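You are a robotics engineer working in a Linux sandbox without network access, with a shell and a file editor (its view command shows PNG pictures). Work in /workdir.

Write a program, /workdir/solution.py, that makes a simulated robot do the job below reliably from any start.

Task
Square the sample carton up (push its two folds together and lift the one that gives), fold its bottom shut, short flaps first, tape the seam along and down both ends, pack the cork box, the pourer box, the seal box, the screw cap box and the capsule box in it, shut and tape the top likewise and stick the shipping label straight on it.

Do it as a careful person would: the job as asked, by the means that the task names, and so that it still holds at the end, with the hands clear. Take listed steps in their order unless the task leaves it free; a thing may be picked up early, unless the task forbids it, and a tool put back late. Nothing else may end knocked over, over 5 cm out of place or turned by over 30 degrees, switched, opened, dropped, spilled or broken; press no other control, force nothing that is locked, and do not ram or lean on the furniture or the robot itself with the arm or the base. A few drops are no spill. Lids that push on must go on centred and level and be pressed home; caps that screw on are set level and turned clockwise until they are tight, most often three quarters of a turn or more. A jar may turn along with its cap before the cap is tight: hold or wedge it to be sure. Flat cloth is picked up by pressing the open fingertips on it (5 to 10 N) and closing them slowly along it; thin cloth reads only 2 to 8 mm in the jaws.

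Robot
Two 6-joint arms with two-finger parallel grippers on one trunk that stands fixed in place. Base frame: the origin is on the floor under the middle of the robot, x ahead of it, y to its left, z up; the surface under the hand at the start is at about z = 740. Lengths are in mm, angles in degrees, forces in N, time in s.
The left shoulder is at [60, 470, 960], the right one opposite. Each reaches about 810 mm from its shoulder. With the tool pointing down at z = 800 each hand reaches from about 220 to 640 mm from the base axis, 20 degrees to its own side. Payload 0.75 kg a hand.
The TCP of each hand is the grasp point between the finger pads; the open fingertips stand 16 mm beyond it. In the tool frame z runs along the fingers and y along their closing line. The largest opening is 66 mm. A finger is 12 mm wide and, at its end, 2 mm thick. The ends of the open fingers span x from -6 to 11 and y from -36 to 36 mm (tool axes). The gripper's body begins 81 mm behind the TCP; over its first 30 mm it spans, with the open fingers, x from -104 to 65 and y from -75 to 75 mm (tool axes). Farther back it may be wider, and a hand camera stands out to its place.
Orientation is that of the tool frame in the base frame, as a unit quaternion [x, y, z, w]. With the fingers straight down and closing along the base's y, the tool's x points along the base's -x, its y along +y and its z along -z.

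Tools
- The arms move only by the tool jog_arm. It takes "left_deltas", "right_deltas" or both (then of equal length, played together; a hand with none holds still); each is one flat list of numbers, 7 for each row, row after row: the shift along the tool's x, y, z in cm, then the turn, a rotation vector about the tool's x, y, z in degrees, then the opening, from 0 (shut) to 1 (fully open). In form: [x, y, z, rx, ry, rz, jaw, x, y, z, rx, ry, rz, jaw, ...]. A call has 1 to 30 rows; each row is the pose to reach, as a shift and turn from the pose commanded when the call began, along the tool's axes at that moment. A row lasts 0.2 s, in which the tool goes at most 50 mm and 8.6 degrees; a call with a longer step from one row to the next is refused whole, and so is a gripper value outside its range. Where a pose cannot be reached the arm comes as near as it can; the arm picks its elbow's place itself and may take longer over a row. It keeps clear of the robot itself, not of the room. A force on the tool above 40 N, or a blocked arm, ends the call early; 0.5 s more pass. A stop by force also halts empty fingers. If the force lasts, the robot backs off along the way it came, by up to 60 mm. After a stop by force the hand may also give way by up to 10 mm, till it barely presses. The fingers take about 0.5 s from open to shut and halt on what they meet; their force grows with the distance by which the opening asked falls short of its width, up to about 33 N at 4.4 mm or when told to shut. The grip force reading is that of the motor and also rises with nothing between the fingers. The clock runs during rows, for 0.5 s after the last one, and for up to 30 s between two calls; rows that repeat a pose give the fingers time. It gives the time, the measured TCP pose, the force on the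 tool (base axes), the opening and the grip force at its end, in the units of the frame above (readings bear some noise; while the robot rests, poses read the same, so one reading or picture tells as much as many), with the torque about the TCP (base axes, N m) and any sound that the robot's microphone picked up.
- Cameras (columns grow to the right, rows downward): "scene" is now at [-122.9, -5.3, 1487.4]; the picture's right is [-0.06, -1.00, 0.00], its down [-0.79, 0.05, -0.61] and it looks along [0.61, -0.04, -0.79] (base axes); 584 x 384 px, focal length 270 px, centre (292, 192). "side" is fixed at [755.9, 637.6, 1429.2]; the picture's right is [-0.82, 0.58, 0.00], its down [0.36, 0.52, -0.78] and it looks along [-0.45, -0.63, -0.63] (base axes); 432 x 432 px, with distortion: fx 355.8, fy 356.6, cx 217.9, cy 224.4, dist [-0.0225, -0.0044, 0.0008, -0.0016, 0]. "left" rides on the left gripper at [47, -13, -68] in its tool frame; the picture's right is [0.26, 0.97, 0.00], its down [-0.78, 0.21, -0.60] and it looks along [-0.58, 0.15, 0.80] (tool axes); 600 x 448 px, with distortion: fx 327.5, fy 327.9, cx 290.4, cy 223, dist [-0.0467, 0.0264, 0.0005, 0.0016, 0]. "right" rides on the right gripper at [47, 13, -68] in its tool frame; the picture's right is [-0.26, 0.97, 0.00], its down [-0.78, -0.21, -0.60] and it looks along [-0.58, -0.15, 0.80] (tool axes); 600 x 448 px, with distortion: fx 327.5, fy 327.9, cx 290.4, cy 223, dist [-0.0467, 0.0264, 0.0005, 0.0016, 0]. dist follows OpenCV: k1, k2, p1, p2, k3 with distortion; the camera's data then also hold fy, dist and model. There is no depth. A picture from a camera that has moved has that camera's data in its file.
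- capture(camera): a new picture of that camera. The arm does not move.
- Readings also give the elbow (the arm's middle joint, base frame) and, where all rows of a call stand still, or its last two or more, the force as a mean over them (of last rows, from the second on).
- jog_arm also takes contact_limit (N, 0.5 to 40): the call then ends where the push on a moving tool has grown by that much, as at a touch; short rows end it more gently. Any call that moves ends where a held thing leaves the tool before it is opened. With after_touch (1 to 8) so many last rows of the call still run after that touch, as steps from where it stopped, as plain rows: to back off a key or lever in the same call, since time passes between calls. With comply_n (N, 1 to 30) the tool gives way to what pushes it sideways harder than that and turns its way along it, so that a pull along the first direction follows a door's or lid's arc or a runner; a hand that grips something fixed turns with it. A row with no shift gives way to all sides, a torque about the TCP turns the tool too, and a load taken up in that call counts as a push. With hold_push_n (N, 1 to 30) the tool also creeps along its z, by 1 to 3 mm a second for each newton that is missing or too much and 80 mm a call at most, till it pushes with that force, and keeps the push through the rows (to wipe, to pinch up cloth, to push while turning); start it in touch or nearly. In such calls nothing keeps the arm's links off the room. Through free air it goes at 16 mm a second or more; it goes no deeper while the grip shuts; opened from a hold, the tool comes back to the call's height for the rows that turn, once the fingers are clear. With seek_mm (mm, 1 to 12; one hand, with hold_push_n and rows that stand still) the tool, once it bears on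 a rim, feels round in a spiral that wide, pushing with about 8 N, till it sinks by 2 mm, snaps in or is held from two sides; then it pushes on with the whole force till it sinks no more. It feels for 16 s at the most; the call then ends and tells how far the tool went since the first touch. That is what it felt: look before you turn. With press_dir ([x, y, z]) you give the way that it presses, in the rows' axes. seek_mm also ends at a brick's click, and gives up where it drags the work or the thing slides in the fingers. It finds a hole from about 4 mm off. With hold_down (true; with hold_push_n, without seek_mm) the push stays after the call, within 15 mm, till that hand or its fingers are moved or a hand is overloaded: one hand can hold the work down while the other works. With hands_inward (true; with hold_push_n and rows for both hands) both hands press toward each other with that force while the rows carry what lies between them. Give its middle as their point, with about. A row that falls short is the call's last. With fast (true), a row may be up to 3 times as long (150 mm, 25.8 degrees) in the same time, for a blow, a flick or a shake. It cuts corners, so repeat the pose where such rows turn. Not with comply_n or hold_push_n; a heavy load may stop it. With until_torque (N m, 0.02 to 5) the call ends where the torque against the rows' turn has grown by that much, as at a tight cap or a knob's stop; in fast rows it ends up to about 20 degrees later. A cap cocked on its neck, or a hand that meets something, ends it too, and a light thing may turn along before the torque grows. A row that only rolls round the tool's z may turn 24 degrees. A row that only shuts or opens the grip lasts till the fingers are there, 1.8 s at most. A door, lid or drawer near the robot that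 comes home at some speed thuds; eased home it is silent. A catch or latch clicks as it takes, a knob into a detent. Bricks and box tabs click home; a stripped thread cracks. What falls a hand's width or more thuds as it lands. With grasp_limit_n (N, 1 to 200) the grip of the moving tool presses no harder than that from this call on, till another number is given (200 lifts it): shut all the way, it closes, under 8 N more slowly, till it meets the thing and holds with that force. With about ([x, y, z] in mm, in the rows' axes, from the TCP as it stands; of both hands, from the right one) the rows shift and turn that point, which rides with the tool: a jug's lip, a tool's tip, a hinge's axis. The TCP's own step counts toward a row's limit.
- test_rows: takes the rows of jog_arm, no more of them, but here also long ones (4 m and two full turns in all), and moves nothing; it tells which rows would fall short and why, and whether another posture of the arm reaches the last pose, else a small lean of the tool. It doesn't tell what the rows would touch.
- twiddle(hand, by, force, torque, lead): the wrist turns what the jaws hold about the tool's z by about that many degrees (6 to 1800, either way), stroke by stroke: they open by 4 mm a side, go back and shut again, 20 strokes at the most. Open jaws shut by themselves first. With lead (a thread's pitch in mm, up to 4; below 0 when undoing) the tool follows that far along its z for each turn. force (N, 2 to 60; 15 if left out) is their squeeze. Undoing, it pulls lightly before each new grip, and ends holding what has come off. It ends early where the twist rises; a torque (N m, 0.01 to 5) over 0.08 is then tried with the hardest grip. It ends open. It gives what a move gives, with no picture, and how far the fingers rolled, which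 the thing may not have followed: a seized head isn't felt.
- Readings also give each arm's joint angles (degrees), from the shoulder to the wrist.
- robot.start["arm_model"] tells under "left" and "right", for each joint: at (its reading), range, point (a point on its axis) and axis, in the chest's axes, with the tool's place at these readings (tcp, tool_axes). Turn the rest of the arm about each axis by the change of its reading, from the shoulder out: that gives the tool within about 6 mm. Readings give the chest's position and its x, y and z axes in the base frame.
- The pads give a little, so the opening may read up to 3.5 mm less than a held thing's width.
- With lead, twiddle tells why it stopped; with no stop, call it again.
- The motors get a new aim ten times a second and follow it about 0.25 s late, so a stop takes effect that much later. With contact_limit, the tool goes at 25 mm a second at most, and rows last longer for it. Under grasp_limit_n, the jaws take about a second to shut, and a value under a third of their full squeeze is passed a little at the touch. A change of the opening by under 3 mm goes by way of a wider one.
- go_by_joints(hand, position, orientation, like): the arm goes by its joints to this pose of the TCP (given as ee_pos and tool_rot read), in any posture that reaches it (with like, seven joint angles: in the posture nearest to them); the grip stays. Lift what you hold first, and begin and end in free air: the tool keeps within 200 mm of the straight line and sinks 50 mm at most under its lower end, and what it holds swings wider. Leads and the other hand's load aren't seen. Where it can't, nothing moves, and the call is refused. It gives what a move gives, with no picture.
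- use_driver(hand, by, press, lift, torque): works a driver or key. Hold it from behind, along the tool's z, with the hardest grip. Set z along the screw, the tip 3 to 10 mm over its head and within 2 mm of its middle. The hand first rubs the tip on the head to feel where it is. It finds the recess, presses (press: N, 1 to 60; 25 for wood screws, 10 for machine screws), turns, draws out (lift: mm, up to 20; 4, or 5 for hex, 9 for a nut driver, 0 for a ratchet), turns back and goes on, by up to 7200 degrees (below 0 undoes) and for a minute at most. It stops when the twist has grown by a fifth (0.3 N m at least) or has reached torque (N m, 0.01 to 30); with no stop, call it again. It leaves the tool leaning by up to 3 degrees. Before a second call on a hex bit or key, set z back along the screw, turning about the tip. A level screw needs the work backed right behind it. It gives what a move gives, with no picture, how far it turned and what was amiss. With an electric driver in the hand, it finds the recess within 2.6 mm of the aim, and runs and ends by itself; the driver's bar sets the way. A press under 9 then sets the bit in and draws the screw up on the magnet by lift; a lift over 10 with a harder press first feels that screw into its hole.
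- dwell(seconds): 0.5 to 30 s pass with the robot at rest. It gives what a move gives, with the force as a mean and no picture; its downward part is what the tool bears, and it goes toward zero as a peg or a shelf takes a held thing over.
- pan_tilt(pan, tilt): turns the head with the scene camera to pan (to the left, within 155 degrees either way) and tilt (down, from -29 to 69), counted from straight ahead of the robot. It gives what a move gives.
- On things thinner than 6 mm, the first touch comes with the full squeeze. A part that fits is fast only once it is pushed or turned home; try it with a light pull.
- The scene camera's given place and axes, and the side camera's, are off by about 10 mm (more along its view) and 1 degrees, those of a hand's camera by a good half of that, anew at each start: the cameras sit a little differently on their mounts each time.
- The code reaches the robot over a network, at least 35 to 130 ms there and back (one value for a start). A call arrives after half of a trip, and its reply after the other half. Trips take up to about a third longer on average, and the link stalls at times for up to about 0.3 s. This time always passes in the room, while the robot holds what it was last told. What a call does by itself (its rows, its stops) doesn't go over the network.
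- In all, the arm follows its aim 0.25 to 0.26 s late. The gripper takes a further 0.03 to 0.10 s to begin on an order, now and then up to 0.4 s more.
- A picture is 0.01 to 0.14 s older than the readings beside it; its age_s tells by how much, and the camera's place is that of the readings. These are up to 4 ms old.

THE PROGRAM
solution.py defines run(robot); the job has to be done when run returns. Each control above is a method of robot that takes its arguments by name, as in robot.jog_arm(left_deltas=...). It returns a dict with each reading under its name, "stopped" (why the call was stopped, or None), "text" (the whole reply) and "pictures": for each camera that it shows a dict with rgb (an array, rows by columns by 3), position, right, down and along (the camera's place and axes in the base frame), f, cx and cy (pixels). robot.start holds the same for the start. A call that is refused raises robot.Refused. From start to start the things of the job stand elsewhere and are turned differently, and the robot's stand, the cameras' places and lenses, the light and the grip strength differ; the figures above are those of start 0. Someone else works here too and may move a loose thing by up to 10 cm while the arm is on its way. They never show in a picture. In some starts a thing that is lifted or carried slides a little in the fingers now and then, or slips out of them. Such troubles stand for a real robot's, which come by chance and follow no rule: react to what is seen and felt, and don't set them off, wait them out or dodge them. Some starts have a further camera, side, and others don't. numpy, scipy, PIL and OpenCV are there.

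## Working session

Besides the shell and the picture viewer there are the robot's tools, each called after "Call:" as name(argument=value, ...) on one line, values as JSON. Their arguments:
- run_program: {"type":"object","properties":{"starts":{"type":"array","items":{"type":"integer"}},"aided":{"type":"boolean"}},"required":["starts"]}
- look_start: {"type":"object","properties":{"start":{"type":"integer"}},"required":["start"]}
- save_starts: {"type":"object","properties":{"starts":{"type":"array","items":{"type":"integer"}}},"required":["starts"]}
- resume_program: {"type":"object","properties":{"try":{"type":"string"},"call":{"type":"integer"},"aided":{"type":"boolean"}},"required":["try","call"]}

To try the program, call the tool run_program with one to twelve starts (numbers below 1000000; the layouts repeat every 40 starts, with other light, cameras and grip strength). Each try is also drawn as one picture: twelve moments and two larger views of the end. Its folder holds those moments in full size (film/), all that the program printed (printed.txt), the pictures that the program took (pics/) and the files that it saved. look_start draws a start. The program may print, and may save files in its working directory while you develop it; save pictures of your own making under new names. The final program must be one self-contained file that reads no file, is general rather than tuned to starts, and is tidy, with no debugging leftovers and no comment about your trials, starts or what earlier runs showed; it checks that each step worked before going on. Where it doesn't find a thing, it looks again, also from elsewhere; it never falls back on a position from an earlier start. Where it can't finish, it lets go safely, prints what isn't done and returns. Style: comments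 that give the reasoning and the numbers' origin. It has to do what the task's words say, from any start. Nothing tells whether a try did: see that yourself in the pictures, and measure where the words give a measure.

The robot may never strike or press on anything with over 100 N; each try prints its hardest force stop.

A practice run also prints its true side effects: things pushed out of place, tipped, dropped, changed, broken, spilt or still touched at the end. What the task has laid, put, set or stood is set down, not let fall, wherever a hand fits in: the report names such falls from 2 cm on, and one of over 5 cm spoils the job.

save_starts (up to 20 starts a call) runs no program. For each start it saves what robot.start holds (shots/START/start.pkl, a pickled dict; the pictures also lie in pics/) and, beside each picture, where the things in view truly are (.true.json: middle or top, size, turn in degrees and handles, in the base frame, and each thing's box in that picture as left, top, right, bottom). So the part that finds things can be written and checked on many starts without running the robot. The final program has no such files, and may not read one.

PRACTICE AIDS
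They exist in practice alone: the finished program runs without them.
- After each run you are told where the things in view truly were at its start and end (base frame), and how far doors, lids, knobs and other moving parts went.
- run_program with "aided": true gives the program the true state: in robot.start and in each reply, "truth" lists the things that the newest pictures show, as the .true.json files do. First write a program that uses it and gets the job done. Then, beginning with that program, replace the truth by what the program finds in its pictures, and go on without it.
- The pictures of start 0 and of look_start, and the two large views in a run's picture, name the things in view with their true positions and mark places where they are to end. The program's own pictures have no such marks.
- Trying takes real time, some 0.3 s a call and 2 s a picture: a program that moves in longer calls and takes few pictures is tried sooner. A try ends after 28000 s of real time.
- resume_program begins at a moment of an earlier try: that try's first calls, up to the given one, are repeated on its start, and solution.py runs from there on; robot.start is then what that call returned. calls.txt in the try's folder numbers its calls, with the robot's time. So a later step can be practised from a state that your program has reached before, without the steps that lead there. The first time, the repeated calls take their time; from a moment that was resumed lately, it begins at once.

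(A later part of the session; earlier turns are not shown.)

```bash
cd /workdir && cat src/arms.py src/plan.py && sed -n 1,137p src/kin.py
```

```text
from kin import *
from collections import namedtuple
from itertools import product

# ---- Driving the soft arms ----

HANDS = ("left", "right")
# Each joint's stiffness (N m per radian) and the angle by which its friction holds it back. Like the figures in sag(), they
# are fitted to the difference between command and reading over many postures.
STIFF = np.array([90.0, 135.0, 120.0, 35.0, 55.0, 10.0])
RUB = np.radians([0.08, 0.23, 0.22, 0.12, 0.13, 0.12])

# A row of a call: the joints wanted, the way each is turning (-1 to 1), the pose sent for that, the opening and the push.
Row = namedtuple("Row", "goal way sent jaw push")
# A station on a hand's way: the true pose, the force to exert there and the opening. What is left out stays as it was.
Stop = namedtuple("Stop", "pose push jaw", defaults=(None, None, None))
FREE, FINGERTIP = np.zeros(3), np.array([0, 0, 16.0])

class Stuck(Exception):
    """A step cannot go on as planned."""

def as_stop(station):
    return station if isinstance(station, Stop) else Stop(station)

def sag(hand, q):
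    """How far each joint gives under the weight of the links beyond it: degrees for a level link, times its lever."""
    T, P, A = fk(hand, q, True)
    lever = lambda v, j: np.cross(v, UP) @ A[j]
    up, fore, z = unit(P[2] - P[0]), unit(P[3] - P[2]), T[:3, 2]
    return np.radians([0, 0.81 * lever(up, 1) + 0.72 * lever(fore, 1) + 0.14 * lever(z, 1),
                       0.33 * lever(fore, 2) + 0.15 * lever(z, 2), 0.5 * lever(z, 3), 0.2 * lever(z, 4), 0])

def give(hand, q, force, point):
    """How far the joints give under a force at this point of the tool."""
    return jac(hand, q).T @ np.r_[force, np.cross(fk(hand, q)[:3, :3] @ point, force)] * 1e-3 / STIFF

class Arms:
    """Takes true poses and forces and works out what has to be commanded for them. The force reading is mostly friction, so
    pushes are made by commanding beyond the contact, and a hand's lag behind its goal serves as the sense of touch."""
    def __init__(self, robot):
        self.robot, self.last, self.calls = robot, robot.start, 0
        self.offset = {h: np.zeros(6) for h in HANDS}  # true joint angles less the readings
        self.goal = {h: self.joints(h) for h in HANDS}
        self.sent = {h: fk(h, self.goal[h]) for h in HANDS}  # jog_arm's rows count from this pose
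        self.way = {h: np.zeros(6) for h in HANDS}
        self.trim = {h: np.zeros(6) for h in HANDS}  # what settle() has added to the command
        self.load = {h: None for h in HANDS}  # weight held, and where it acts in the tool frame
        self.push = {h: np.zeros(3) for h in HANDS}
        self.point = {h: FINGERTIP for h in HANDS}  # where the push acts
        self.jaw = {h: 1.0 for h in HANDS}

    def call(self, name, **kw):
        self.calls += 1
        try:
            reply = getattr(self.robot, name)(**kw)
        except self.robot.Refused as reason:
            raise Stuck(f"{name} is refused: {reason}")
        if "left_ee_pos" in reply:
            self.last = reply
        return reply

    def read_joints(self, h):
        """The joints read in tenths of a degree, a millimetre at the hand; the finer position reading sharpens them."""
        q = q_of(h, self.last[h + "_joint angles"])
        err = np.r_[self.last[h + "_ee_pos"] + SHOULDER[h] - RATED_SHOULDER[h] - fk(h, q)[:3, 3], 0, 0, 0]
        J = jac(h, q) * np.array([1, 1, 1, 500, 500, 500])[:, None]
        return q + np.linalg.solve(J.T @ J + 2e4 * np.eye(6), J.T @ err)

    def recalibrate(self, h, offset, shift):
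        self.goal[h] = self.goal[h] + offset - self.offset[h]
        self.sent[h] = shifted(self.sent[h], RATED_SHOULDER[h] + shift - SHOULDER[h])
        self.offset[h], SHOULDER[h] = offset, RATED_SHOULDER[h] + shift

    def joints(self, h):
        return self.read_joints(h) + self.offset[h]

    def tcp(self, h):
        return fk(h, self.joints(h))

    def want(self, h):
        return fk(h, self.goal[h])

    def opening(self, h):
        return self.last[h + "_opening"]

    def command(self, h, q, way, push):
        """The pose to send so that the arm comes to rest at q with this push. Friction grows by 0.42 of the load on a joint."""
        weight, at = self.load[h] or (0, np.zeros(3))
        borne = sag(h, q) + give(h, q, weight * UP, at)
        return fk(h, q - self.offset[h] + self.trim[h] + borne + give(h, q, push, self.point[h]) + way * (RUB + 0.42 * np.abs(borne)))

    def play(self, paths, jaws=None, hold=0, pushes=None, **opts):
        """paths: hand -> true joint angles, row by row; jaws and pushes: hand -> one value, or one for each row. The last row
        is repeated `hold` times. Returns why the robot stopped early, or None."""
        jaws, pushes = jaws or {}, pushes or {}
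        hands = [h for h in HANDS if h in paths or h in jaws or h in pushes]
        rows = {h: [] for h in hands}
        last = {h: Row(self.goal[h], self.way[h], self.sent[h], self.jaw[h], self.push[h]) for h in hands}
        lists = {h: (paths.get(h) or [self.goal[h]], np.atleast_1d(jaws.get(h, self.jaw[h])), np.atleast_2d(pushes.get(h, self.push[h]))) for h in hands}
        for i in range(max(len(values) for h in hands for values in lists[h]) + hold):
            new = {}
            for h in hands:
                q, jaw, push = (values[min(i, len(values) - 1)] for values in lists[h])
                way = np.clip(last[h].way + (q - last[h].goal) / np.radians(0.12), -1, 1)
                new[h] = Row(q, way, self.command(h, q, way, push), float(jaw), push)
            # jog_arm refuses steps of over 50 mm or 8.6 degrees.
            parts = max(int(np.ceil(max(d / 48, a / 8.3, 1e-6))) for d, a in (gap(last[h].sent, new[h].sent) for h in hands))
            for h, f in product(hands, np.arange(1, parts + 1) / parts):
                rows[h].append(new[h]._replace(goal=last[h].goal + f * (new[h].goal - last[h].goal), sent=blend(last[h].sent, new[h].sent, f)))
            last = new
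        for a in range(0, len(rows[hands[0]]), 30):
            deltas = {}
            for h in hands:
                steps = [(inv(self.sent[h]) @ row.sent, row.jaw) for row in rows[h][a:a + 30]]
                deltas[h + "_deltas"] = [float(x) for D, jaw in steps for x in (*D[:3, 3] / 10, *Rot.from_matrix(D[:3, :3]).as_rotvec(degrees=True), jaw)]
            reply = self.call("jog_arm", **deltas, **opts)
            for h in hands:
                self.goal[h], self.way[h], self.sent[h], self.jaw[h], self.push[h] = rows[h][a:a + 30][-1]
            self.report(reply)
            if reply["stopped"]:
                for h in hands:
                    self.way[h], self.push[h] = np.zeros(6), np.zeros(3)
                    self.resync(h)
                return reply["stopped"]

    def resync(self, h):
        """Take where the arm is as its goal, as the robot does after a stop."""
        self.goal[h], self.trim[h] = self.joints(h), np.zeros(6)
        self.sent[h] = self.command(h, self.goal[h], self.way[h], self.push[h])

    def report(self, reply):
        extra = [l for l in reply["text"].split("\n") if not l.startswith(("t:", "left_", "left joints", "right_", "right joints", "chest", "head", "stops so", "stopped in"))]
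        if extra or reply["stopped"]:
            print("call", self.calls, reply["stopped"], extra)

    def move(self, step=25.0, deg=7.0, hold=0, **ways):
        """Lead the hands in step along straight lines through their stops (poses or Stops). A row covers `step` mm, `deg`
        degrees, 3 N or a quarter of the jaws' travel at most. Returns why the robot stopped early, or None."""
        ways = {h: [as_stop(w) for w in (way if isinstance(way, list) else [way])] for h, way in ways.items()}
        now = {h: Stop(self.want(h), self.push[h], self.jaw[h]) for h in ways}
        paths, pushes, jaws = ({h: [] for h in ways} for _ in range(3))
        for stops in zip(*ways.values()):
            to = {h: Stop(*(old if new is None else new for old, new in zip(now[h], stop))) for h, stop in zip(ways, stops)}
            rows = max(max(*np.divide(gap(now[h].pose, to[h].pose), (step, deg)), np.linalg.norm(to[h].push - now[h].push) / 3,
                           abs(to[h].jaw - now[h].jaw) * 4, 0.01) for h in ways)
            for h, f in product(ways, np.linspace(0, 1, int(np.ceil(rows - 1e-6)) + 1)[1:]):
                q = self.joints_for(h, blend(now[h].pose, to[h].pose, f))
                if np.abs(q - (paths[h] or [self.goal[h]])[-1]).max() > 0.9:
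                    raise Stuck(f"the {h} wrist would have to flip")
                paths[h].append(q)
                pushes[h].append(now[h].push + f * (to[h].push - now[h].push))
                jaws[h].append(now[h].jaw + f * (to[h].jaw - now[h].jaw))
            now = to
        return self.play(paths, jaws, hold, pushes)

    def joints_for(self, h, T):
        q = ik(h, T)
        if q is None or margin(q - self.offset[h]) < -1:
            raise Stuck(f"the {h} hand cannot reach {T[:3, 3].round()}")
        return q

    def grip(self, hold=3, opts=None, **jaws):
        return self.play({}, jaws, hold, **(opts or {}))

    def settle(self, *hands, tol=1.0):
        """Work off what the model of sag and friction has left. Adding 0.8 of the error each time does not overshoot."""
        for _ in range(3 if tol > 0.7 else 6):
            off = [h for h in hands if gap(self.tcp(h), self.want(h))[0] > tol]
            if not off:
                return
            for h in off:
                self.trim[h] = self.trim[h] + 0.8 * (self.goal[h] - self.joints(h))
            self.play({h: [self.goal[h]] for h in off}, hold=1)
from arms import *
from body import *

# ---- Choosing ways ----

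# The wrist reaches 606 mm from the shoulder. Near that the reckoned force grows without bound and would stop the arm.
REACH = 580.0
OTHER = {"left": "right", "right": "left"}
# A high, drawn-in posture from which the hand can go anywhere.
REST = {"left": np.radians([-10, -35, 105, 0, 75, 0]), "right": np.radians([10, -35, 105, 0, 75, 0])}

def best_of(options, rate, enough=12.0):
    """The first of the options (best liked first) with enough reserve, or else the one with the most; returns the reserve and
    the option. A reserve is the least that is left of any limit, in mm or degrees; rate(option, floor) may give up at the floor."""
    top, best = -99, None
    for option in options:
        value = rate(option, top)
        if value > top:
            top, best = value, option
        if top >= enough:
            break
    return top, best

def least(value, floor, checks):
    """The least of value and what the checks give; they are costly, so it stops once that is down to the floor."""
    for check in checks:
        if value > floor:
            value = min(value, check())
    return value

class Mover(Arms):
    """Knows what stands on the table, as blocks, and finds ways that keep clear of it."""
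    def __init__(self, robot):
        super().__init__(robot)
        self.things = {}
        self.held = {h: np.zeros((0, 3)) for h in HANDS}

    def room(self, skip=(), **instead):
        things = {**self.things, **instead}
        return Blocks(FIXED + [b for name, blocks in things.items() if name not in skip for b in blocks])

    def shape(self, h, opening=None, spare=0):
        return np.vstack([hand_points(66 * self.jaw[h] if opening is None else opening, spare), self.held[h]])

    def ease(self, h, poses):
        """The reserve in joint travel and reach along these poses. Within 215 mm of the shoulder the arm folds onto itself."""
        worst, last = 99.0, None
        for T in poses:
            q, d = ik(h, T), np.linalg.norm(wrist(h, T))
            if q is None or (last is not None and np.abs(q - last).max() > 1.6):
                return -50 - abs(d - 400) / 10
            worst, last = min(worst, margin(q - self.offset[h]), (REACH - d) / 1.5, (d - 215) / 2), q
        return worst

    def clearance(self, h, q, shape, room):
        P = apply(fk(h, q), shape)
        guard = self.guard_gap(h, fk(h, q - self.offset[h]), shape) if P[:, 0].min() < 230 else 99
        return min(room.distance(P), room.distance(link_points(h, q)) - LINK_RADIUS, guard)

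    def guard_gap(self, h, sent, shape):
        return GUARDED.distance(apply(sent, shape) + RATED_SHOULDER[h] - SHOULDER[h])

    def apart(self, h, q, shape, q2=None):
        """The gap to the other arm."""
        o = OTHER[h]
        q2 = self.goal[o] if q2 is None else q2
        mine, its = apply(fk(h, q), shape), apply(fk(o, q2), self.shape(o))
        a, b = link_points(h, q), link_points(o, q2)
        return min(cdist(mine, its).min() - 4, cdist(mine, b).min() - LINK_RADIUS, cdist(a, its).min() - LINK_RADIUS, cdist(a, b).min() - 2 * LINK_RADIUS)

    def rate(self, h, poses, shape, room, floor=-99, other=None):
        """The reserve along these poses, counting 3 mm for the errors of sight and tracking. other: the other arm's posture."""
        worst = self.ease(h, poses)
        for T in poses:
            if worst < max(floor, -40):
                break
            q = ik(h, T)
            worst = min(worst, self.clearance(h, q, shape, room) - 3)
            if other is not None:
                worst = min(worst, self.apart(h, q, shape, other) - 8)
        return worst

    def choose(self, what, options, rate, enough=12.0):
        top, option = best_of(options, rate, enough)
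        self.note(what, option, top)
        if top < -2:
            raise Stuck(f"there is no way to {what}")
        return option

    def note(self, what, best, top):
        print("  plan", what, best if np.size(np.array(best, object)) < 9 else "", round(top, 1))

    def route(self, h, goal, opening, slope):
        """Postures through which the arm gets to the goal, or None. A swinging arm cuts corners, so it keeps 22 mm from things;
        near either end, as much as it has there and `slope` more for each mm. It tries the straight way, then ways that first
        back off and rise, then ones through the rest posture."""
        shape, room, start = self.shape(h, opening), self.room(), self.goal[h]
        free = lambda q: min(self.clearance(h, q, shape, room), self.apart(h, q, shape) - 5)
        ends = [(fk(h, q)[:3, 3], free(q) - 1.5) for q in (start, goal)]

        def leg(a, b):
            # Each joint's lever to the farthest thing it moves bounds the way, which is checked every 22 mm.
            reach = np.abs(b - a) @ [600, 600, 450, 200, 250, 120]
            for q in np.linspace(a, b, int(reach / 22) + 3)[1:-1]:
                need = min([22] + [gap_ + slope * np.linalg.norm(fk(h, q)[:3, 3] - p) for p, gap_ in ends])
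                if free(q) < need or margin(q - self.offset[h]) < -1:
                    return False
            return True

        def ways_out(q):
            T = fk(h, q)
            for up, back in ((0, 0), (50, 0), (30, 50), (110, 20), (80, 90), (190, 60)):
                via = ik(h, shifted(backed(T, back), up * UP))
                if via is not None and np.abs(via - q).max() < 1.2 and (up == 0 or leg(q, via)):
                    yield via
            for lift in (20, 40):
                via = q - np.radians([0, lift, 0, 0, 0, 0])
                if leg(q, via):
                    yield via

        if leg(start, goal):
            return [goal]
        outs, ins = list(ways_out(start)), list(ways_out(goal))
        for a, b in sorted(((a, b) for a in outs for b in ins), key=lambda ab: np.abs(np.diff([start, *ab, goal], axis=0)).max(1).sum()):
            if leg(a, b):
                return [a, b, goal]
        rng = np.random.default_rng(0)
        for k in range(60):
            a, b = outs[rng.integers(len(outs))], ins[rng.integers(len(ins))]
            via = np.r_[REST[h][:3], (a + b)[3:] / 2] + np.radians(rng.normal(0, 1, 6) * [35, 15, 20, 30, 20, 30]) * (k > 0)
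            if free(via) > 22 and leg(a, via) and leg(via, b):
                return [a, via, b, goal]

    def go(self, h, target, jaw=None, pace=1.0):
        """Swing through free air to a pose or a posture; the last step is split so that the arm eases in."""
        goal = target if np.ndim(target) == 1 else ik(h, target)
        if goal is None or margin(goal - self.offset[h]) < -1:
            raise Stuck(f"the {h} hand cannot reach its next place")
        if gap(self.tcp(h), self.want(h))[0] > 9:
            self.resync(h)
        self.trim[h] = np.zeros(6)
        path, opening = [self.goal[h]], 66 * max(self.jaw[h], jaw or 0)
        route = self.route(h, goal, opening, 0.15) or self.route(h, goal, opening, 0)
        if not route:
            raise Stuck(f"the {h} arm finds no free way to {fk(h, goal)[:3, 3].round()}")
        for q in route:
            n = np.ceil(max(np.degrees(np.abs(q - path[-1])).max() / 7.5, gap(fk(h, q), fk(h, path[-1]))[0] / 42) / pace)
            path += list(np.linspace(path[-1], q, int(n) + 1)[1:])
        if len(path) > 1:
            path[-1:] = [0.75 * path[-1] + 0.25 * path[-2], path[-1]]
        stopped = self.play({h: path[1:] or path}, {} if jaw is None else {h: jaw})
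        if stopped:
            raise Stuck(f"the {h} arm met something on its way: {stopped}")
import numpy as np
from scipy.spatial.transform import Rotation as Rot

# ---- Geometry ----

UP = np.array([0.0, 0.0, 1.0])

def sind(a):
    return np.sin(np.radians(a))

def cosd(a):
    return np.cos(np.radians(a))

def wrap(a, period=360):
    return (a + period / 2) % period - period / 2

def heading(v):
    return np.degrees(np.arctan2(v[1], v[0]))

def unit(v):
    v = np.asarray(v, float)
    return v / np.linalg.norm(v)

def rx(a):
    """Like ry and rz, this takes radians."""
    c, s = np.cos(a), np.sin(a)
    return np.array([[1, 0, 0], [0, c, -s], [0, s, c]])

def ry(a):
    c, s = np.cos(a), np.sin(a)
    return np.array([[c, 0, s], [0, 1, 0], [-s, 0, c]])

def rz(a):
    c, s = np.cos(a), np.sin(a)
    return np.array([[c, -s, 0], [s, c, 0], [0, 0, 1]])

def yawed(deg):
    return rz(np.radians(deg))

def turn(axis, deg):
    return Rot.from_rotvec(unit(axis) * np.radians(deg)).as_matrix()

def pose(p, R=np.eye(3)):
    T = np.eye(4)
    T[:3, :3], T[:3, 3] = R, p
    return T

def apply(T, P):
    return np.asarray(P, float) @ T[:3, :3].T + T[:3, 3]

def inv(T):
    return pose(-T[:3, 3] @ T[:3, :3], T[:3, :3].T)

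def gap(A, B):
    """The distance and the angle between two poses."""
    return np.linalg.norm(A[:3, 3] - B[:3, 3]), np.degrees(Rot.from_matrix(A[:3, :3].T @ B[:3, :3]).magnitude())

def blend(A, B, f):
    v = Rot.from_matrix(A[:3, :3].T @ B[:3, :3]).as_rotvec()
    return pose(A[:3, 3] + f * (B[:3, 3] - A[:3, 3]), A[:3, :3] @ Rot.from_rotvec(f * v).as_matrix())

def shifted(T, by):
    return pose(T[:3, 3] + by, T[:3, :3])

def backed(T, by):
    return shifted(T, -by * T[:3, 2])

def swung(T, point, axis, deg):
    return pose(point, turn(axis, deg)) @ pose(-np.asarray(point)) @ T

# ---- The arms' kinematics ----

# From robot.start["arm_model"]: the links' lengths, the upper arm's bend, and the joints' ranges less a few degrees. The fifth
# joint is kept above 0, so each pose has one posture and the wrist never flips. Calibration shifts SHOULDER by a few mm.
RATED_SHOULDER = {"left": np.array([60.0, 470.0, 960.0]), "right": np.array([60.0, -470.0, 960.0])}
SHOULDER = dict(RATED_SHOULDER)
UPPER, FORE, HAND = 305.85, 300.0, 199.7
BEND = np.radians(11.23)
LOW = np.radians([-175, -104, 2, -175, 4, -175])
HIGH = np.radians([175, 70, 178, 175, 126, 175])
MIRROR = {"left": np.array([-1, 1, 1, -1, 1, -1]), "right": np.ones(6)}
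LINK_TO_TOOL = np.array([[0, 0, 1.0], [0, 1.0, 0], [-1.0, 0, 0]])

def q_of(hand, angles):
    """The six joints from the seven readings, of which the third is always 0; the left arm counts three of them the other way."""
    return np.radians(np.delete(np.asarray(angles, float), 2)) * MIRROR[hand]

def angles_of(hand, q):  # dev
    return np.insert(np.degrees(q * MIRROR[hand]), 2, 0.0).tolist()

def fk(hand, q, full=False):
    """The TCP's pose; with `full` also a point on each joint's axis, and the axes."""
    R1 = rz(q[0])
    R2 = R1 @ ry(q[1])
    R3 = R2 @ ry(q[2] - np.pi / 2)
    R4 = R3 @ rx(q[3])
    R5 = R4 @ ry(q[4])
    R6 = R5 @ rx(q[5])
    s = SHOULDER[hand]
    e = s + R2 @ np.array([np.sin(BEND), 0, np.cos(BEND)]) * UPPER
    w = e + R3[:, 0] * FORE
    T = pose(w + R6[:, 0] * HAND, R6 @ LINK_TO_TOOL)
    if not full:
        return T
    return T, np.array([s, s, e, w, w, w]), np.array([UP, R1[:, 1], R2[:, 1], R3[:, 0], R4[:, 1], R5[:, 0]])

def jac(hand, q):
    T, P, A = fk(hand, q, True)
    return np.vstack([np.cross(A, T[:3, 3] - P).T, A.T])

def wrist(hand, T):
    """The wrist's centre, from the shoulder."""
    return T[:3, 3] - HAND * T[:3, 2] - SHOULDER[hand]

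def ik(hand, T):
    """The posture with the elbow up, or None if the pose is too near or too far."""
    w = wrist(hand, T)
    q0, r, d = np.arctan2(w[1], w[0]), np.hypot(w[0], w[1]), np.linalg.norm(w)
    if not 100 < d < UPPER + FORE - 2:
        return None
    q1 = np.arctan2(r, w[2]) - np.arccos((UPPER**2 + d * d - FORE**2) / (2 * UPPER * d)) - BEND
    q2 = np.pi - np.arccos((UPPER**2 + FORE**2 - d * d) / (2 * UPPER * FORE)) + BEND
    M = (rz(q0) @ ry(q1 + q2 - np.pi / 2)).T @ T[:3, :3] @ LINK_TO_TOOL.T
    return np.array([q0, q1, q2, np.arctan2(M[1, 0], -M[2, 0]), np.arccos(np.clip(M[0, 0], -1, 1)), np.arctan2(M[0, 1], M[0, 2])])

def margin(q):
    """Degrees to the nearest end of a joint's range."""
    return np.degrees(min((q - LOW).min(), (HIGH - q).min()))

def aimed(azimuth, pitch, roll=0):
    """Tool axes for fingers that point along this azimuth and so far below level. At roll 0 the jaws close level and the
    hand camera hangs below."""
    return yawed(azimuth) @ ry(np.radians(pitch)) @ rx(np.radians(roll)) @ LINK_TO_TOOL

def tip_at(point, R, x=2.5, y=0):
    """The TCP's pose when this spot of the fingers' end (16 mm beyond the TCP, its middle at x = 2.5) is at the point."""
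    return pose(np.asarray(point) - R @ [x, y, 16], R)
```

```bash
cd /workdir && cat src/flaps.py src/carry.py; cat tools/ed.py
```

```text
from square import *

# ---- Folding the flaps ----

# The four flaps' angles when let go: a flap springs back to a little over half of its greatest bend. After the short
# ones are tucked in; after all are folded; under the tape or a hand; and what a folding that broke off may leave.
TUCKED, SPRUNG, SHUT = (52, 52, 0, 0), (87, 87, 48, 48), (90, 90, 90, 90)
HALF_DONE = [(87, 87, 25, 48), (87, 87, 48, 25), (87, 87, 25, 25), TUCKED]
# A long flap locks against the edge of a short one that is not quite down, so the short ones must be held while it starts.
# Each hand does both: its jaws come astride a long flap, the inner finger pressing the short flap down. At this distance from
# the middle and this pitch, the finger's belly clears the short crease and the jaws' rail clears the long flap.
FINGER_U, FINGER_PITCH = 96.0, 49.0
# Turned in this far, a long flap holds the short ones down; at half of it, it is then nearly free of stress and can be let go.
# A short flap wedges between the long ones while their angles add up to less than 77 degrees (twice the angle of friction).
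# So the left hand, which holds on, turns till its inner finger lies flat; the right wrist allows less.
TURNED = {"left": 61.0, "right": 52.0}
# How far each hand pushes its short flap down. The flap comes up by some 8 degrees as the jaws shut, and more at the right.
DOWN = {"left": 91.0, "right": 95.0}
# Where the hands push the long flaps. The right one pushes near the middle, so that it doesn't turn the carton.
PUSH_U = {"left": -FINGER_U, "right": -15.0}

def flap_side(C, h):
    """On which side of the seam this hand works: at the corner that is still a little sharp, so that its push squares the
    carton. Overturning swaps those corners."""
    return SIDE[h] * (1 if C.rim == BOTTOM_UP else -1)

def fingers_inward(C, h, over, pitch=FINGER_PITCH, roll=0):
    """Tool axes for a hand that comes from its own end of the carton; over: whether its camera is above."""
    return turn(C.u, roll) @ aimed(C.yaw - C.skew + 90 + 90 * SIDE[h], pitch, 180 * over)

def on_short_flap(C, h, over, angle, r, v, off=0, pitch=FINGER_PITCH):
    """The open fingertips on the short flap at this hand's end, r from its crease; the middle between them is at v.
    The push is what the crease's spring (50 to 105 N mm) takes, so the soft arm stays on its way."""
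    x = np.interp(angle - pitch, [-15, 15], [9, -4] if over else [-4, 9])
    torque = np.interp(angle, [0, 12, 90], [0, 50, 105]) * (off == 0)
    return Stop(tip_at(C.on_flap(SIDE[h] > 0, angle, r, v, off), fingers_inward(C, h, over, pitch), x), (-SIDE[h] * cosd(angle) * C.u - sind(angle) * UP) * torque / r, 1.0)

def tucking_way(C, h, over):
    """Both open fingertips push the short flap in: one near its middle, one toward the corner that is still a little sharp.
    The flap only fits between the long ones when the corners are square, so it squares the tube as it enters."""
    def at(angle, off=0):
        D = C.placed(C.x, C.y, C.yaw, np.interp(angle, [0, 20], [C.skew, 0]))
        return on_short_flap(D, h, over, angle, np.interp(angle, [0, 90], [56, 43]), 20 * SIDE[h] * (C.rim == BOTTOM_UP), off, 37)

    return [at(0, 35), at(0, 8)] + [at(angle) for angle in np.linspace(0, 100, 11)] + [at(80), at(55, 1), at(35, 25)]

def on_long_flap(C, h, side, over, angle, r=53.5, off=0, u=None):
    """The left hand's outer fingertip on the long flap on this side, or the right hand's shut ones, leaning out to clear it."""
    R, jaw = (fingers_inward(C, h, over), 1.0) if h == "left" else (fingers_inward(C, h, over, 58, -14 * side), 0.0)
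    T = tip_at(C.on_flap(2 + (side > 0), angle, r, u or PUSH_U[h], off), R, x=-4 if over else 9, y=(35 * jaw - 2) * np.sign(side * C.v @ R[:, 1]))
    return Stop(T, (-side * cosd(angle) * C.v - sind(angle) * UP) * (0.5 + angle / 30) * (off == 0), jaw)

def flap_way(C, h, side, over, deeper=0):
    """The jaws come astride the long flap on this side and the inner finger folds the short flap down. They clamp the long
    flap and turn it in, rock it if need be, bring it back to where it is slack and come out, and then push it shut."""
    slack, down = TURNED[h] / 2 + 3, DOWN[h] + deeper
    C, rest, start = C.folded(), min(C.flaps[SIDE[h] > 0] - 10, 50), max(C.flaps[2 + (side > 0)], slack - 6)
    short = lambda angle, off=0: on_short_flap(C, h, over, angle, np.interp(angle, [0, 80], [48, LENGTH / 2 - FINGER_U]), side * WIDTH / 2, off)
    turned = lambda angle: swung(short(down).pose, C.at(0, side * WIDTH / 2, 0), C.u, side * angle)
    long = lambda *at, **kw: on_long_flap(C, h, side, over, *at, **kw)
    # Turned back while clamped, the flap would drag the carton along. So the jaws first loosen and slide up the flap.
    drawn = lambda angle, r: shifted(turned(angle), r * (cosd(angle) * UP - side * sind(angle) * C.v))
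    if h == "left":
        opened, around = Stop(drawn(slack, 20), jaw=1.0), [long(slack - 6, 32, 24)]
    else:
        opened, around = Stop(drawn(slack, 20), jaw=0.4), [Stop(shifted(drawn(slack, 20), 48 * C.u)), long(slack - 6, off=22, u=145)]
    return dict(short=[Stop(shifted(short(rest, 12).pose, (28 + rest / 3) * SIDE[h] * C.u + 15 * UP)), short(rest, 12)] + [short(a) for a in np.linspace(rest, down, 10)],
                turn=[Stop(turned(a)) for a in np.linspace(0, TURNED[h], 4)[1:]],
                rock=[Stop(turned(TURNED[h] - back)) for back in (12, 0, 20, 0, 28, 0)],
                out=[Stop(turned(TURNED[h] - 4), FREE, 0.12), Stop(drawn(TURNED[h] - 6, 15)), Stop(drawn(slack, 20)), opened],
                around=around,
                long=[long(start, off=15)] + [long(a) for a in np.linspace(start, 90, 8)])

def pressing_way(C):
    """The left hand comes down astride the seam, a fingertip on each long flap. Its camera, below, looks along the seam."""
    on = on_long_flap(C.folded(), "left", 1, 0, 90, u=-82).pose
    return [Stop(shifted(on, z * UP - back * C.u), -force * UP, 1.0) for back, z, force in ((25, 75, 0), (0, 58, 0), (0, 40, 1), (0, 0, 6), (0, 0, 10))]

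class Folder(Squarer):
    def best_flap_style(self, C, h, room):
        poses = lambda style: [stop.pose for part in flap_way(C, h, *style).values() for stop in part]
        return best_of([(flap_side(C, h), over) for over in (0, 1)], lambda style, floor: self.rate(h, poses(style), hand_points(66), room, floor))

    def lagging(self, *hands):
        return max(gap(self.tcp(h), self.want(h))[0] for h in hands)

    def best_tuck(self, C, h, room):
        return best_of((0, 1), lambda over, floor: self.rate(h, poses_of(tucking_way(C, h, over)), hand_points(66), room, floor))

    def tuck(self):
        """Fold both short flaps at once, so that the two pushes cancel."""
        plan = lambda: {h: tucking_way(self.carton, h, self.best_tuck(self.carton, h, self.room(["carton"]))[1]) for h in HANDS}
        self.approach(plan, dict(left=1.0, right=1.0), lambda: self.carton.T, self.follow_carton)
        way = plan()
        for part in (slice(0, 5), slice(5, 9), slice(9, 13), slice(13, None)):
            self.lead("a short flap", **{h: way[h][part] for h in HANDS}, step=7)
            self.watch("tuck")
        self.place(self.carton.folded(*TUCKED))
        self.follow_carton(self.glance(*HANDS))

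    def flap_ways(self):
        C, room = self.carton, self.room(["carton"])
        return {h: flap_way(C, h, *self.best_flap_style(C, h, room)[1], self.deeper[h]) for h in HANDS}

    def wedged(self):
        """How far the right hand's long flap is behind its aim: by what that hand lags and by what the carton has pushed the left one along."""
        lag = {h: (self.tcp(h) - self.want(h))[:3, 3] for h in HANDS}
        return (lag["right"] - lag["left"]) @ self.carton.v * flap_side(self.carton, "right")

    def sweep(self, h, way, rocking=()):
        """Push a long flap shut. Halfway, a lag of over 12 mm means that it has caught on a short flap's edge. The left hand
        then eases its own flap and turns it in again, which lets the short flaps slip over and under."""
        self.trim[h] = np.zeros(6)
        self.lead("a long flap", **{h: way[:-4]}, step=12)
        self.watch("50")
        for back, forth in zip(rocking[::2], rocking[1::2]):
            if self.wedged() > 12:
                self.lead("a long flap", left=[back, forth], deg=5)
                self.watch(f"rocked {self.wedged():.0f}")
        if self.lagging(h) > 21:
            raise Stuck("the flaps jam")
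        self.lead("a long flap", **{h: way[-4:] + [Stop(push=-8 * UP)]}, step=7)
        self.watch("90")
        if self.lagging(h) > 21:
            raise Stuck("the flaps jam")

    def unclamp(self, h, way):
        """A call ends when the flap comes away from the pads, which here is the purpose; so such a step is given again."""
        for stop in way:
            if self.move(**{h: stop}, step=10, deg=5):
                self.move(**{h: stop}, step=10, deg=5)
            self.watch("unclamp")

    def fold_flaps(self):
        """Both hands turn their long flaps in over the short ones. While the left one holds on, and so keeps the short flaps
        down and the carton in place, the right one shuts its flap; then they change parts."""
        self.approach(lambda: {h: way["short"][:1] for h, way in self.flap_ways().items()}, dict(left=1.0, right=1.0), lambda: self.carton.T, self.follow_carton)
        way = self.flap_ways()
        self.lead("a short flap", **{h: way[h]["short"] for h in HANDS}, step=7)
        self.watch("down")
        self.settle(*HANDS, tol=2)
        self.watch("settled")
        # A flap that already leans in slides along the pads as they shut, which ends the call early.
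        if self.move(**{h: Stop(jaw=0.0) for h in HANDS}, hold=2):
            self.grip(left=0.0, right=0.0)
        self.watch("clamped")
        if self.lagging(*HANDS) > 14:
            raise Stuck("the long flaps are not between the jaws")
        stopped = self.move(**{h: way[h]["turn"] for h in HANDS}, deg=5)
        self.watch("turned")
        if stopped and "held thing" not in stopped:
            self.deeper["left" if "left hand" in stopped else "right"] += 6
            self.move(**{h: [Stop(way[h]["short"][-1].pose, FREE, 0.2), Stop(jaw=1.0)] for h in HANDS}, deg=5)
            raise Stuck("a long flap locks on a short one")
        self.place(self.carton.folded(*SPRUNG))
        self.move(left=Stop(push=-5 * UP))
        self.unclamp("right", way["right"]["out"])
        self.watch("opened")
        try:
            self.sweep("right", way["right"]["around"] + way["right"]["long"], way["left"]["rock"])
        except Stuck:
            self.let_go("right")
            raise
        finally:
            self.unclamp("left", way["left"]["out"])
        self.sweep("left", way["left"]["around"] + way["left"]["long"])

    def finish_flaps(self):
        """One long flap already holds the short ones down: that one is pressed shut first, and then the other goes freely."""
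        plan = lambda: {h: [Stop(shifted(way["long"][0].pose, 45 * UP)), *way["long"]] for h, way in self.flap_ways().items()}
        way = self.approach(plan, dict(left=1.0, right=0.0), lambda: self.carton.T, self.follow_carton)
        left_first = self.carton.flaps[2 + (self.carton.rim == UPRIGHT)] > 40
        for h in HANDS if left_first else HANDS[::-1]:
            self.sweep(h, way[h])

    def flaps_in_reach(self):
        C, room = self.carton, self.room(["carton"])
        return all(self.best_flap_style(C, h, room)[0] > -3 for h in HANDS)

    def shut_flaps(self, home):
        """Fold the short flaps in and the long ones over them; let go, the long ones spring back halfway. A carton that has
        got out of reach is first carried back to `home`. A hand whose long flap has locked goes deeper the next time."""
        self.deeper = dict(left=0, right=0)
        for _ in range(4):
            try:
                if not self.flaps_in_reach():
                    self.carry(lambda C: shifting(C, home))
                if not any(self.carton.flaps):
                    self.tuck()
                self.finish_flaps() if max(self.carton.flaps[2:]) > 40 else self.fold_flaps()
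                self.lift_left()
                self.lead("a long flap", right=[Stop(push=FREE), shifted(self.want("right"), 90 * UP + 40 * self.carton.u)], step=20)
                self.place(self.carton.folded(*SPRUNG))
            except Stuck as trouble:
                self.note("trouble", trouble, None)
                print(f"Folding again, as {trouble}.")
                self.let_go()
            self.follow_carton(self.glance(*HANDS), *{SPRUNG, *HALF_DONE} - {self.carton.flaps})
            if self.carton.flaps == SPRUNG:
                return
        raise Stuck("the flaps do not fold")

    def press_shut(self):
        plan = lambda: {"left": pressing_way(self.carton)}
        self.lead("the long flaps", **self.approach(plan, dict(left=1.0), lambda: self.carton.T, self.follow_carton), step=8)
        self.place(self.carton.folded(*SHUT))
        self.watch("pressed")

    def lift_left(self):
        self.lead("the flaps", left=[Stop(push=FREE), shifted(self.want("left"), 90 * UP)], step=14)
from look import *
from contextlib import ExitStack, suppress

# ---- Carrying the carton between both hands ----

SIDE = {"left": -1, "right": 1}
# The left jaws are open and the right ones nearly shut. That makes three points of touch, none of which can come off.
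CLASP = {"left": 1.0, "right": 0.25}
# The packed carton weighs about 6 N; two pads pressed on with 7 N each bear that by friction, and the walls do not mind.
SQUEEZE = 7.0

def middle(C):
    """The frame in the middle of the four walls, square to the end walls."""
    return C.T @ pose([0, 0, -LONG_WALL / 2], yawed(-C.skew))

def clasp(h, M, tilt, roll, out=0, high=0, skew=0):
    """Both fingertips `out` from the end wall on this hand's side, pointing down by `tilt`, so that their edge touches."""
    wall = SIDE[h] * (LENGTH / 2 * yawed(skew)[:, 0] + [CARD / 2 + out + 6.5 * abs(sind(tilt)), 0, 0])
    return M @ tip_at(wall + high * UP, aimed(90 + 90 * SIDE[h], tilt, roll))

def poses_of(stops):
    return [stop.pose for stop in stops]

# frames, skews: the carton on its way; tilts: choices for the hands' tilt when it has turned by 0, 90 and 180 degrees;
# high: where on the walls they press; result: the Carton afterwards.
Carry = namedtuple("Carry", "frames skews tilts high result")

def shifting(C, place):
    """Lift it a little and set it down, squared, at this place."""
    to = C.placed(place.x, place.y, place.yaw)
    a, b, share = middle(C), middle(to), np.linspace(0, 1, 9)
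    return Carry([a] + [shifted(blend(a, b, f), 12 * UP) for f in share] + [b], C.skew * np.r_[1, np.maximum(1 - 2 * share, 0), 0],
                 [(t, t, t) for t in (35, 42, 28, 50, 58, 15, 66, 73)], 0, to)

def overturning(C, to):
    """Turn it about its seam toward the robot and set it down as `to`. Its open flaps reach 163 mm from that axis, hence the
    height. The fingertips roll on the walls meanwhile, so the hands come from above at both ends."""
    frames = [middle(C)]
    for f in np.linspace(0, 1, 19):
        z = np.interp(f, [0, 0.15, 0.55, 1], [155, 180, 180, UPRIGHT - LONG_WALL / 2 + 25])
        x, y, yaw = np.add([C.x, C.y, C.yaw], f * np.subtract([to.x, to.y, to.yaw], [C.x, C.y, C.yaw]))
        frames.append(pose([x, y, TABLE + z], yawed(yaw) @ rx(np.pi * f)))
    frames.append(shifted(frames[-1], -27 * UP))
    return Carry(frames, np.zeros(21), [(a, m, -b) for b in (38, 44, 30) for a in (25, 40, 10) for m in (0, -15, 15, -30, 30)], -12, to)

def carry_way(h, carry, roll, tilts):
    frames, n = carry.frames, len(carry.frames)
    t = np.interp(np.degrees(np.arccos(np.clip([M[2, 2] for M in frames], -1, 1))), [0, 90, 180], tilts)
    steps = [(0, 30, 0), (0, 0, 0)] + [(i, -1, SQUEEZE) for i in range(n)] + [(-1, 2, 0), (-1, 30, 0)]
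    return [Stop(clasp(h, frames[i], t[i], roll, out, carry.high, carry.skews[i]), -SIDE[h] * force * frames[i][:3, 0]) for i, out, force in steps]

class Carrier(Looker):
    def lead(self, what, **kw):
        """A move that must not be stopped."""
        if self.move(**kw):
            raise Stuck(f"{what} does not give")

    def let_go(self, *hands):
        """Stop pressing, open the jaws a little and back away from whatever the hands touch."""
        for h in hands or HANDS:
            self.push[h], self.point[h] = FREE, FINGERTIP
            self.held[h], self.load[h] = np.zeros((0, 3)), None
            self.resync(h)
            T = self.want(h)
            ways = ([shifted(backed(T, f * back), f * up * UP) for f in (0.5, 1)] for back, up in ((70, 25), (45, 50), (0, 70), (40, 0), (0, 30), (0, 0)))
            way = best_of(ways, lambda way, floor: self.ease(h, [T, *way]), min(self.ease(h, [T]) - 3, 0))[1]
            with suppress(Stuck):
                self.move(**{h: [Stop(jaw=min(1.0, self.opening(h) / 66 + 0.3)), *way]}, step=14)

    def approach(self, plan, jaws, frame, look):
        """Go to the start of the ways that plan() gives and look again, since things get moved while the arm is under way.
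        Up to 12 mm the ways are shifted along with frame() and returned; beyond that they are planned anew. Where the
        thing doesn't show from there, look() has sought it from elsewhere, and the fourth time that has to do."""
        for last in (False, False, False, True):
            ways, before = plan(), frame()
            for h in ways:
                self.go(h, as_stop(ways[h][0]).pose, jaw=jaws[h])
            self.settle(*ways, tol=2)
            if last or look(self.glance(*ways)) < 12:
                D = frame() @ inv(before)
                return {h: [w._replace(pose=D @ w.pose) if isinstance(w, Stop) else D @ w for w in way] for h, way in ways.items()}

    def follow(self, name, h, views):
        """Like spot, but where these views fail, look from elsewhere."""
        off = self.spot(name, views)
        if off is None:
            self.seek(name, h)
        return np.inf if off is None else off

    def follow_carton(self, views, *other_flaps):
        off = self.spot_carton(views, *other_flaps)
        for h in HANDS:
            if off is None:
                views = views[1:] + [self.peek(h, self.carton.at(0, 0, 0), (330, 480))]
                off = self.spot_carton([self.view("scene")] + views, *other_flaps)
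        if off is None:
            raise Stuck("the carton is not standing as it should")
        return off

    def carry_options(self, h, C, carry, room):
        """The styles (roll, tilts) of a carry, and their rating: the hand's body must also clear the carton's own flaps."""
        own = Blocks([(inv(carry.frames[0]) @ T, size) for T, size in C.blocks()])
        shape, stub = hand_points(66 * CLASP[h]), hand_points(66 * CLASP[h], 45)

        def rate(option, floor):
            gaps = [own.distance(apply(clasp(h, np.eye(4), t, option[0], 0, carry.high, C.skew), stub)) for t in option[1]]
            return min(min(gaps) + 4, self.rate(h, poses_of(carry_way(h, carry, *option)), shape, room, floor))

        return [(roll, t) for t in carry.tilts for roll in (0, 180)], rate

    def carry(self, make):
        """Clasp the standing carton by its end walls and lead it as make(carton) says."""
        def plan():
            carry, room = make(self.carton), self.room(["carton"])
            return {h: carry_way(h, carry, *self.choose("carry the carton", *self.carry_options(h, self.carton, carry, room))) for h in HANDS}

        ways = self.approach(plan, CLASP, lambda: self.carton.T, self.follow_carton)
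        for part, step in ((slice(0, 3), 10), (slice(3, -3), 18), (slice(-3, -2), 8), (slice(-2, None), 10)):
            self.lead("the carton", **{h: ways[h][part] for h in HANDS}, step=step, deg=6)
            self.watch("carrying")
        self.place(make(self.carton).result)
        self.follow_carton(self.glance(*HANDS))

    def watch(self, tag):
        pass
def sub(p,*pairs):
    p='/workdir/'+p; s=open(p).read()
    for a,b in pairs:
        assert a in s,(p,a)
        s=s.replace(a,b)
    open(p,'w').write(s)
def between(p,a,b,new):
    p='/workdir/'+p; s=open(p).read(); i=s.index(a); j=s.index(b,i+1) if b else len(s); open(p,'w').write(s[:i]+new+s[j:])
```

```bash
cd /workdir && export OMP_NUM_THREADS=1 OPENBLAS_NUM_THREADS=1 && cat tmp/c2.py && timeout 200 python tmp/c2.py 2>&1 | tail -50; cat dev/mock.py | head -80
```

```text
import sys,glob; sys.path.insert(0,'/workdir/dev')
from mock import *
for f in sorted(glob.glob('ck/106_*_s[37].pkl')+glob.glob('ck/099_*_s7.pkl')):
    j=from_ck(f[3:-4],False); C=j.carton; T=j.taping
    def res(C,g=GUN_HUNG,extra=()):
        P=[gun_over(C,*s[:3])@g for st in tape_way() for s in st.stops]+[gun_over(C,*s)@g for s in extra]
        return round(j.ease('right',P),1), round(max(np.linalg.norm(wrist('right',p)) for p in P))
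    X=((165,20,35),(165,-45,45))
    print(f[3:-4],np.round([C.x,C.y,C.yaw]),[T.x,T.y,T.yaw],round(travel([C.x,C.y,C.yaw],[T.x,T.y,T.yaw])),res(C.placed(T.x,T.y,T.yaw)),res(C),res(C,extra=X),res(C,grip_on_gun(41,-206,12),X), res(C.placed(403,-201,-46),grip_on_gun(41,-206,12),X) if '124' in f else '')
099_start102_s7 [ 404. -196.  -47.] [400, -190, -49] 9 (15.3, 557) (4.3, 573) (-67.6, 587) (-66.5, 577) 
099_start111_s7 [ 373. -203.  -50.] [370, -190, -49] 14 (17.0, 554) (23.2, 545) (-63.3, 545) (-62.2, 533) 
099_start116_s7 [ 380. -202.  -45.] [370, -190, -49] 20 (16.8, 555) (12.9, 561) (-66.3, 575) (-65.2, 564) 
099_start150_s7 [ 379. -198.  -47.] [370, -190, -49] 14 (18.8, 552) (21.6, 548) (-65.1, 562) (-64.0, 551) 
099_start75_s7 [ 378. -209.  -47.] [370, -200, -49] 14 (24.1, 541) (17.7, 554) (-65.6, 568) (-64.5, 557) 
099_start76_s7 [ 371. -211.  -46.] [370, -190, -49] 24 (17.6, 554) (20.4, 549) (-65.2, 564) (-64.1, 553) 
099_start83_s7 [ 391. -207.  -49.] [385, -200, -52] 12 (15.7, 556) (17.5, 554) (-65.7, 568) (-64.6, 557) 
099_start95_s7 [ 358. -201.  -51.] [355, -210, -52] 10 (21.3, 548) (19.3, 551) (-61.4, 551) (-60.3, 540) 
106_start121_s3 [ 371. -191.  -50.] [370, -190, -49] 2 (5.1, 572) (3.5, 575) (-66.4, 575) (-65.3, 563) 
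106_start121_s7 [ 388. -195.  -44.] [370, -190, -49] 24 (18.4, 552) (4.3, 573) (-67.6, 588) (-66.5, 577) 
106_start124_s3 [ 384. -191.  -50.] [385, -190, -49] 2 (7.5, 569) (5.2, 572) (-67.5, 575) (-66.4, 564) (-70.1, 601)
106_start124_s7 [ 390. -193.  -45.] [385, -190, -49] 10 (20.9, 549) (5.3, 572) (-67.4, 586) (-66.3, 575) (-67.0, 582)
106_start127_s3 [ 388. -195.  -49.] [385, -190, -49] 6 (4.9, 573) (7.6, 569) (-68.3, 583) (-67.1, 571) 
106_start127_s7 [ 404. -199.  -42.] [385, -190, -49] 28 (18.1, 553) (-14.4, 602) (-70.2, 616) (-69.1, 605) 
106_start133_s3 [ 385. -197.  -48.] [385, -190, -49] 8 (4.2, 574) (6.8, 570) (-68.4, 584) (-67.2, 572) 
106_start133_s7 [ 399. -201.  -42.] [385, -190, -49] 25 (17.4, 554) (-12.9, 599) (-70.0, 614) (-68.9, 603) 
106_start135_s3 [ 388. -209.  -51.] [385, -200, -52] 10 (3.9, 574) (10.9, 564) (-67.8, 578) (-66.6, 566) 
106_start135_s7 [ 395. -206.  -45.] [385, -200, -52] 18 (17.1, 554) (2.2, 577) (-67.8, 591) (-66.7, 580) 
106_start139_s3 [ 388. -194.  -50.] [385, -190, -49] 7 (5.0, 572) (2.8, 576) (-67.6, 576) (-66.4, 564) 
106_start139_s7 [ 406. -195.  -45.] [385, -190, -49] 25 (18.3, 553) (-2.7, 584) (-68.6, 598) (-67.5, 587) 
106_start147_s3 [ 373. -192.  -49.] [370, -190, -49] 4 (6.4, 570) (7.4, 569) (-66.9, 569) (-65.8, 558) 
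106_start147_s7 [ 389. -201.  -44.] [370, -190, -49] 28 (19.7, 550) (-0.1, 580) (-68.2, 594) (-67.1, 584) 
106_start151_s3 [ 366. -203.  -47.] [370, -190, -49] 15 (4.2, 574) (14.5, 558) (-67.3, 573) (-66.1, 561) 
106_start151_s7 [ 377. -210.  -42.] [370, -190, -49] 28 (17.4, 554) (2.6, 576) (-67.7, 591) (-66.7, 580) 
106_start152_s3 [ 383. -208.  -52.] [385, -200, -52] 8 (3.5, 575) (8.5, 567) (-66.5, 567) (-65.4, 555) 
106_start152_s7 [ 391. -207.  -52.] [385, -200, -52] 9 (16.7, 555) (21.9, 547) (-63.9, 548) (-62.7, 537) 
106_start190_s3 [ 370. -202.  -47.] [370, -190, -49] 13 (5.6, 572) (11.7, 563) (-67.7, 577) (-66.5, 565) 
106_start190_s7 [ 374. -210.  -41.] [370, -190, -49] 29 (18.9, 552) (-2.1, 583) (-68.4, 598) (-67.3, 587) 
"""dry run of the planning over the layouts: no physics, no pictures"""
import sys; sys.path[:0]=['/workdir/src','/workdir/dev']
from job import *
import pickle, time, traceback
np.set_printoptions(precision=1,suppress=True,linewidth=220,legacy='1.25')
LAY=pickle.load(open('/workdir/dev/layouts.pkl','rb'))
class Failed(Exception): pass
class Mock(Job):
    def __init__(s,n,verbose=False):
        class R: start={f'{h}_{k}':v for h in HANDS for k,v in (('joint angles',angles_of(h,PARKED[h])),('ee_pos',fk(h,PARKED[h])[:3,3]),('opening',66))}
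        Mover.__init__(s,R()); s.where,s.carton,s.notes,s.verbose={},None,[],verbose
        s.mount={h:pose([47,13*SIDE[h],-68],Rot.from_matrix(np.array([[-.26*SIDE[h],.97,0],[-.78,-.21*SIDE[h],-.6],[-.58,-.15*SIDE[h],.8]]).T).as_matrix()) for h in HANDS}
        rng=np.random.default_rng(n); noisy=n>=40
        for h in HANDS: s.offset[h]=np.radians(rng.normal(0,1,6)*[1.3,.4,.3,3.5,2.5,2.5])*noisy; SHOULDER[h]=RATED_SHOULDER[h]+rng.normal(0,3,3)*[1,1,0]*noisy
        common=rng.normal(0,1,3)*[4,4,0]*noisy
        for k,x in LAY[n%40].items():
            if k=='rims': s.rims=x
            else: s.put('flat carton' if k=='flat' else k,x+common+rng.normal(0,1,3)*[2,2,1]*noisy)
        s.gun_home=s.where['gun']; s.holding={}; s.shear=0; s.flaps_seen=np.full(4,90.)
    def read_joints(s,h): return s.goal[h]-s.offset[h] if hasattr(s,'goal') else PARKED[h]
    def call(s,name,**k): s.calls+=1; return dict(stopped=None,text='')
    def report(s,r): pass
    def view(s,c): s.calls+=1
    def note(s,what,best=None,top=None):
        s.notes.append((what,best,top))
        if s.verbose: print('  ',what,best,top and round(top,1))
    def spot(s,name,views,sure=0): return 0
    def spot_carton(s,views,*a): return 0
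    def check_hold(s,h,n): pass
    def check_gun(s): pass
    def in_carton(s,n,v): return True
    def sight_gun(s,x): return True
    def bare_stretches(s): return []
    def label_turn(s): return 0
    def let_go(s,*h): raise Failed(s.notes[-1][1])
    def fit_carton(s,views,blocks,x,leeway): return Fit(np.array(x[0],float),1)
    def holds(s,h,name): return True
    def tips(s,style):
        t=Job.tips(s,style)
        return {'left':np.array([0,0,743.8]),'right':np.array([0,0,742])} if t['right'][2]<745 else t
def dry(n,steps,verbose=False):
    t0=time.time(); A=Mock(n,verbose); err=''
    try: steps(A)
    except (Stuck,Failed) as e: err='STUCK '+str(e)
    return A,err,time.time()-t0
def from_ck(name,verbose=True):
    d=pickle.load(open(f'/workdir/ck/{name}.pkl','rb')); A=Mock(0,verbose); SHOULDER.update(d.pop('_sh')); A.__dict__.update(d); A.verbose=verbose; return A
```

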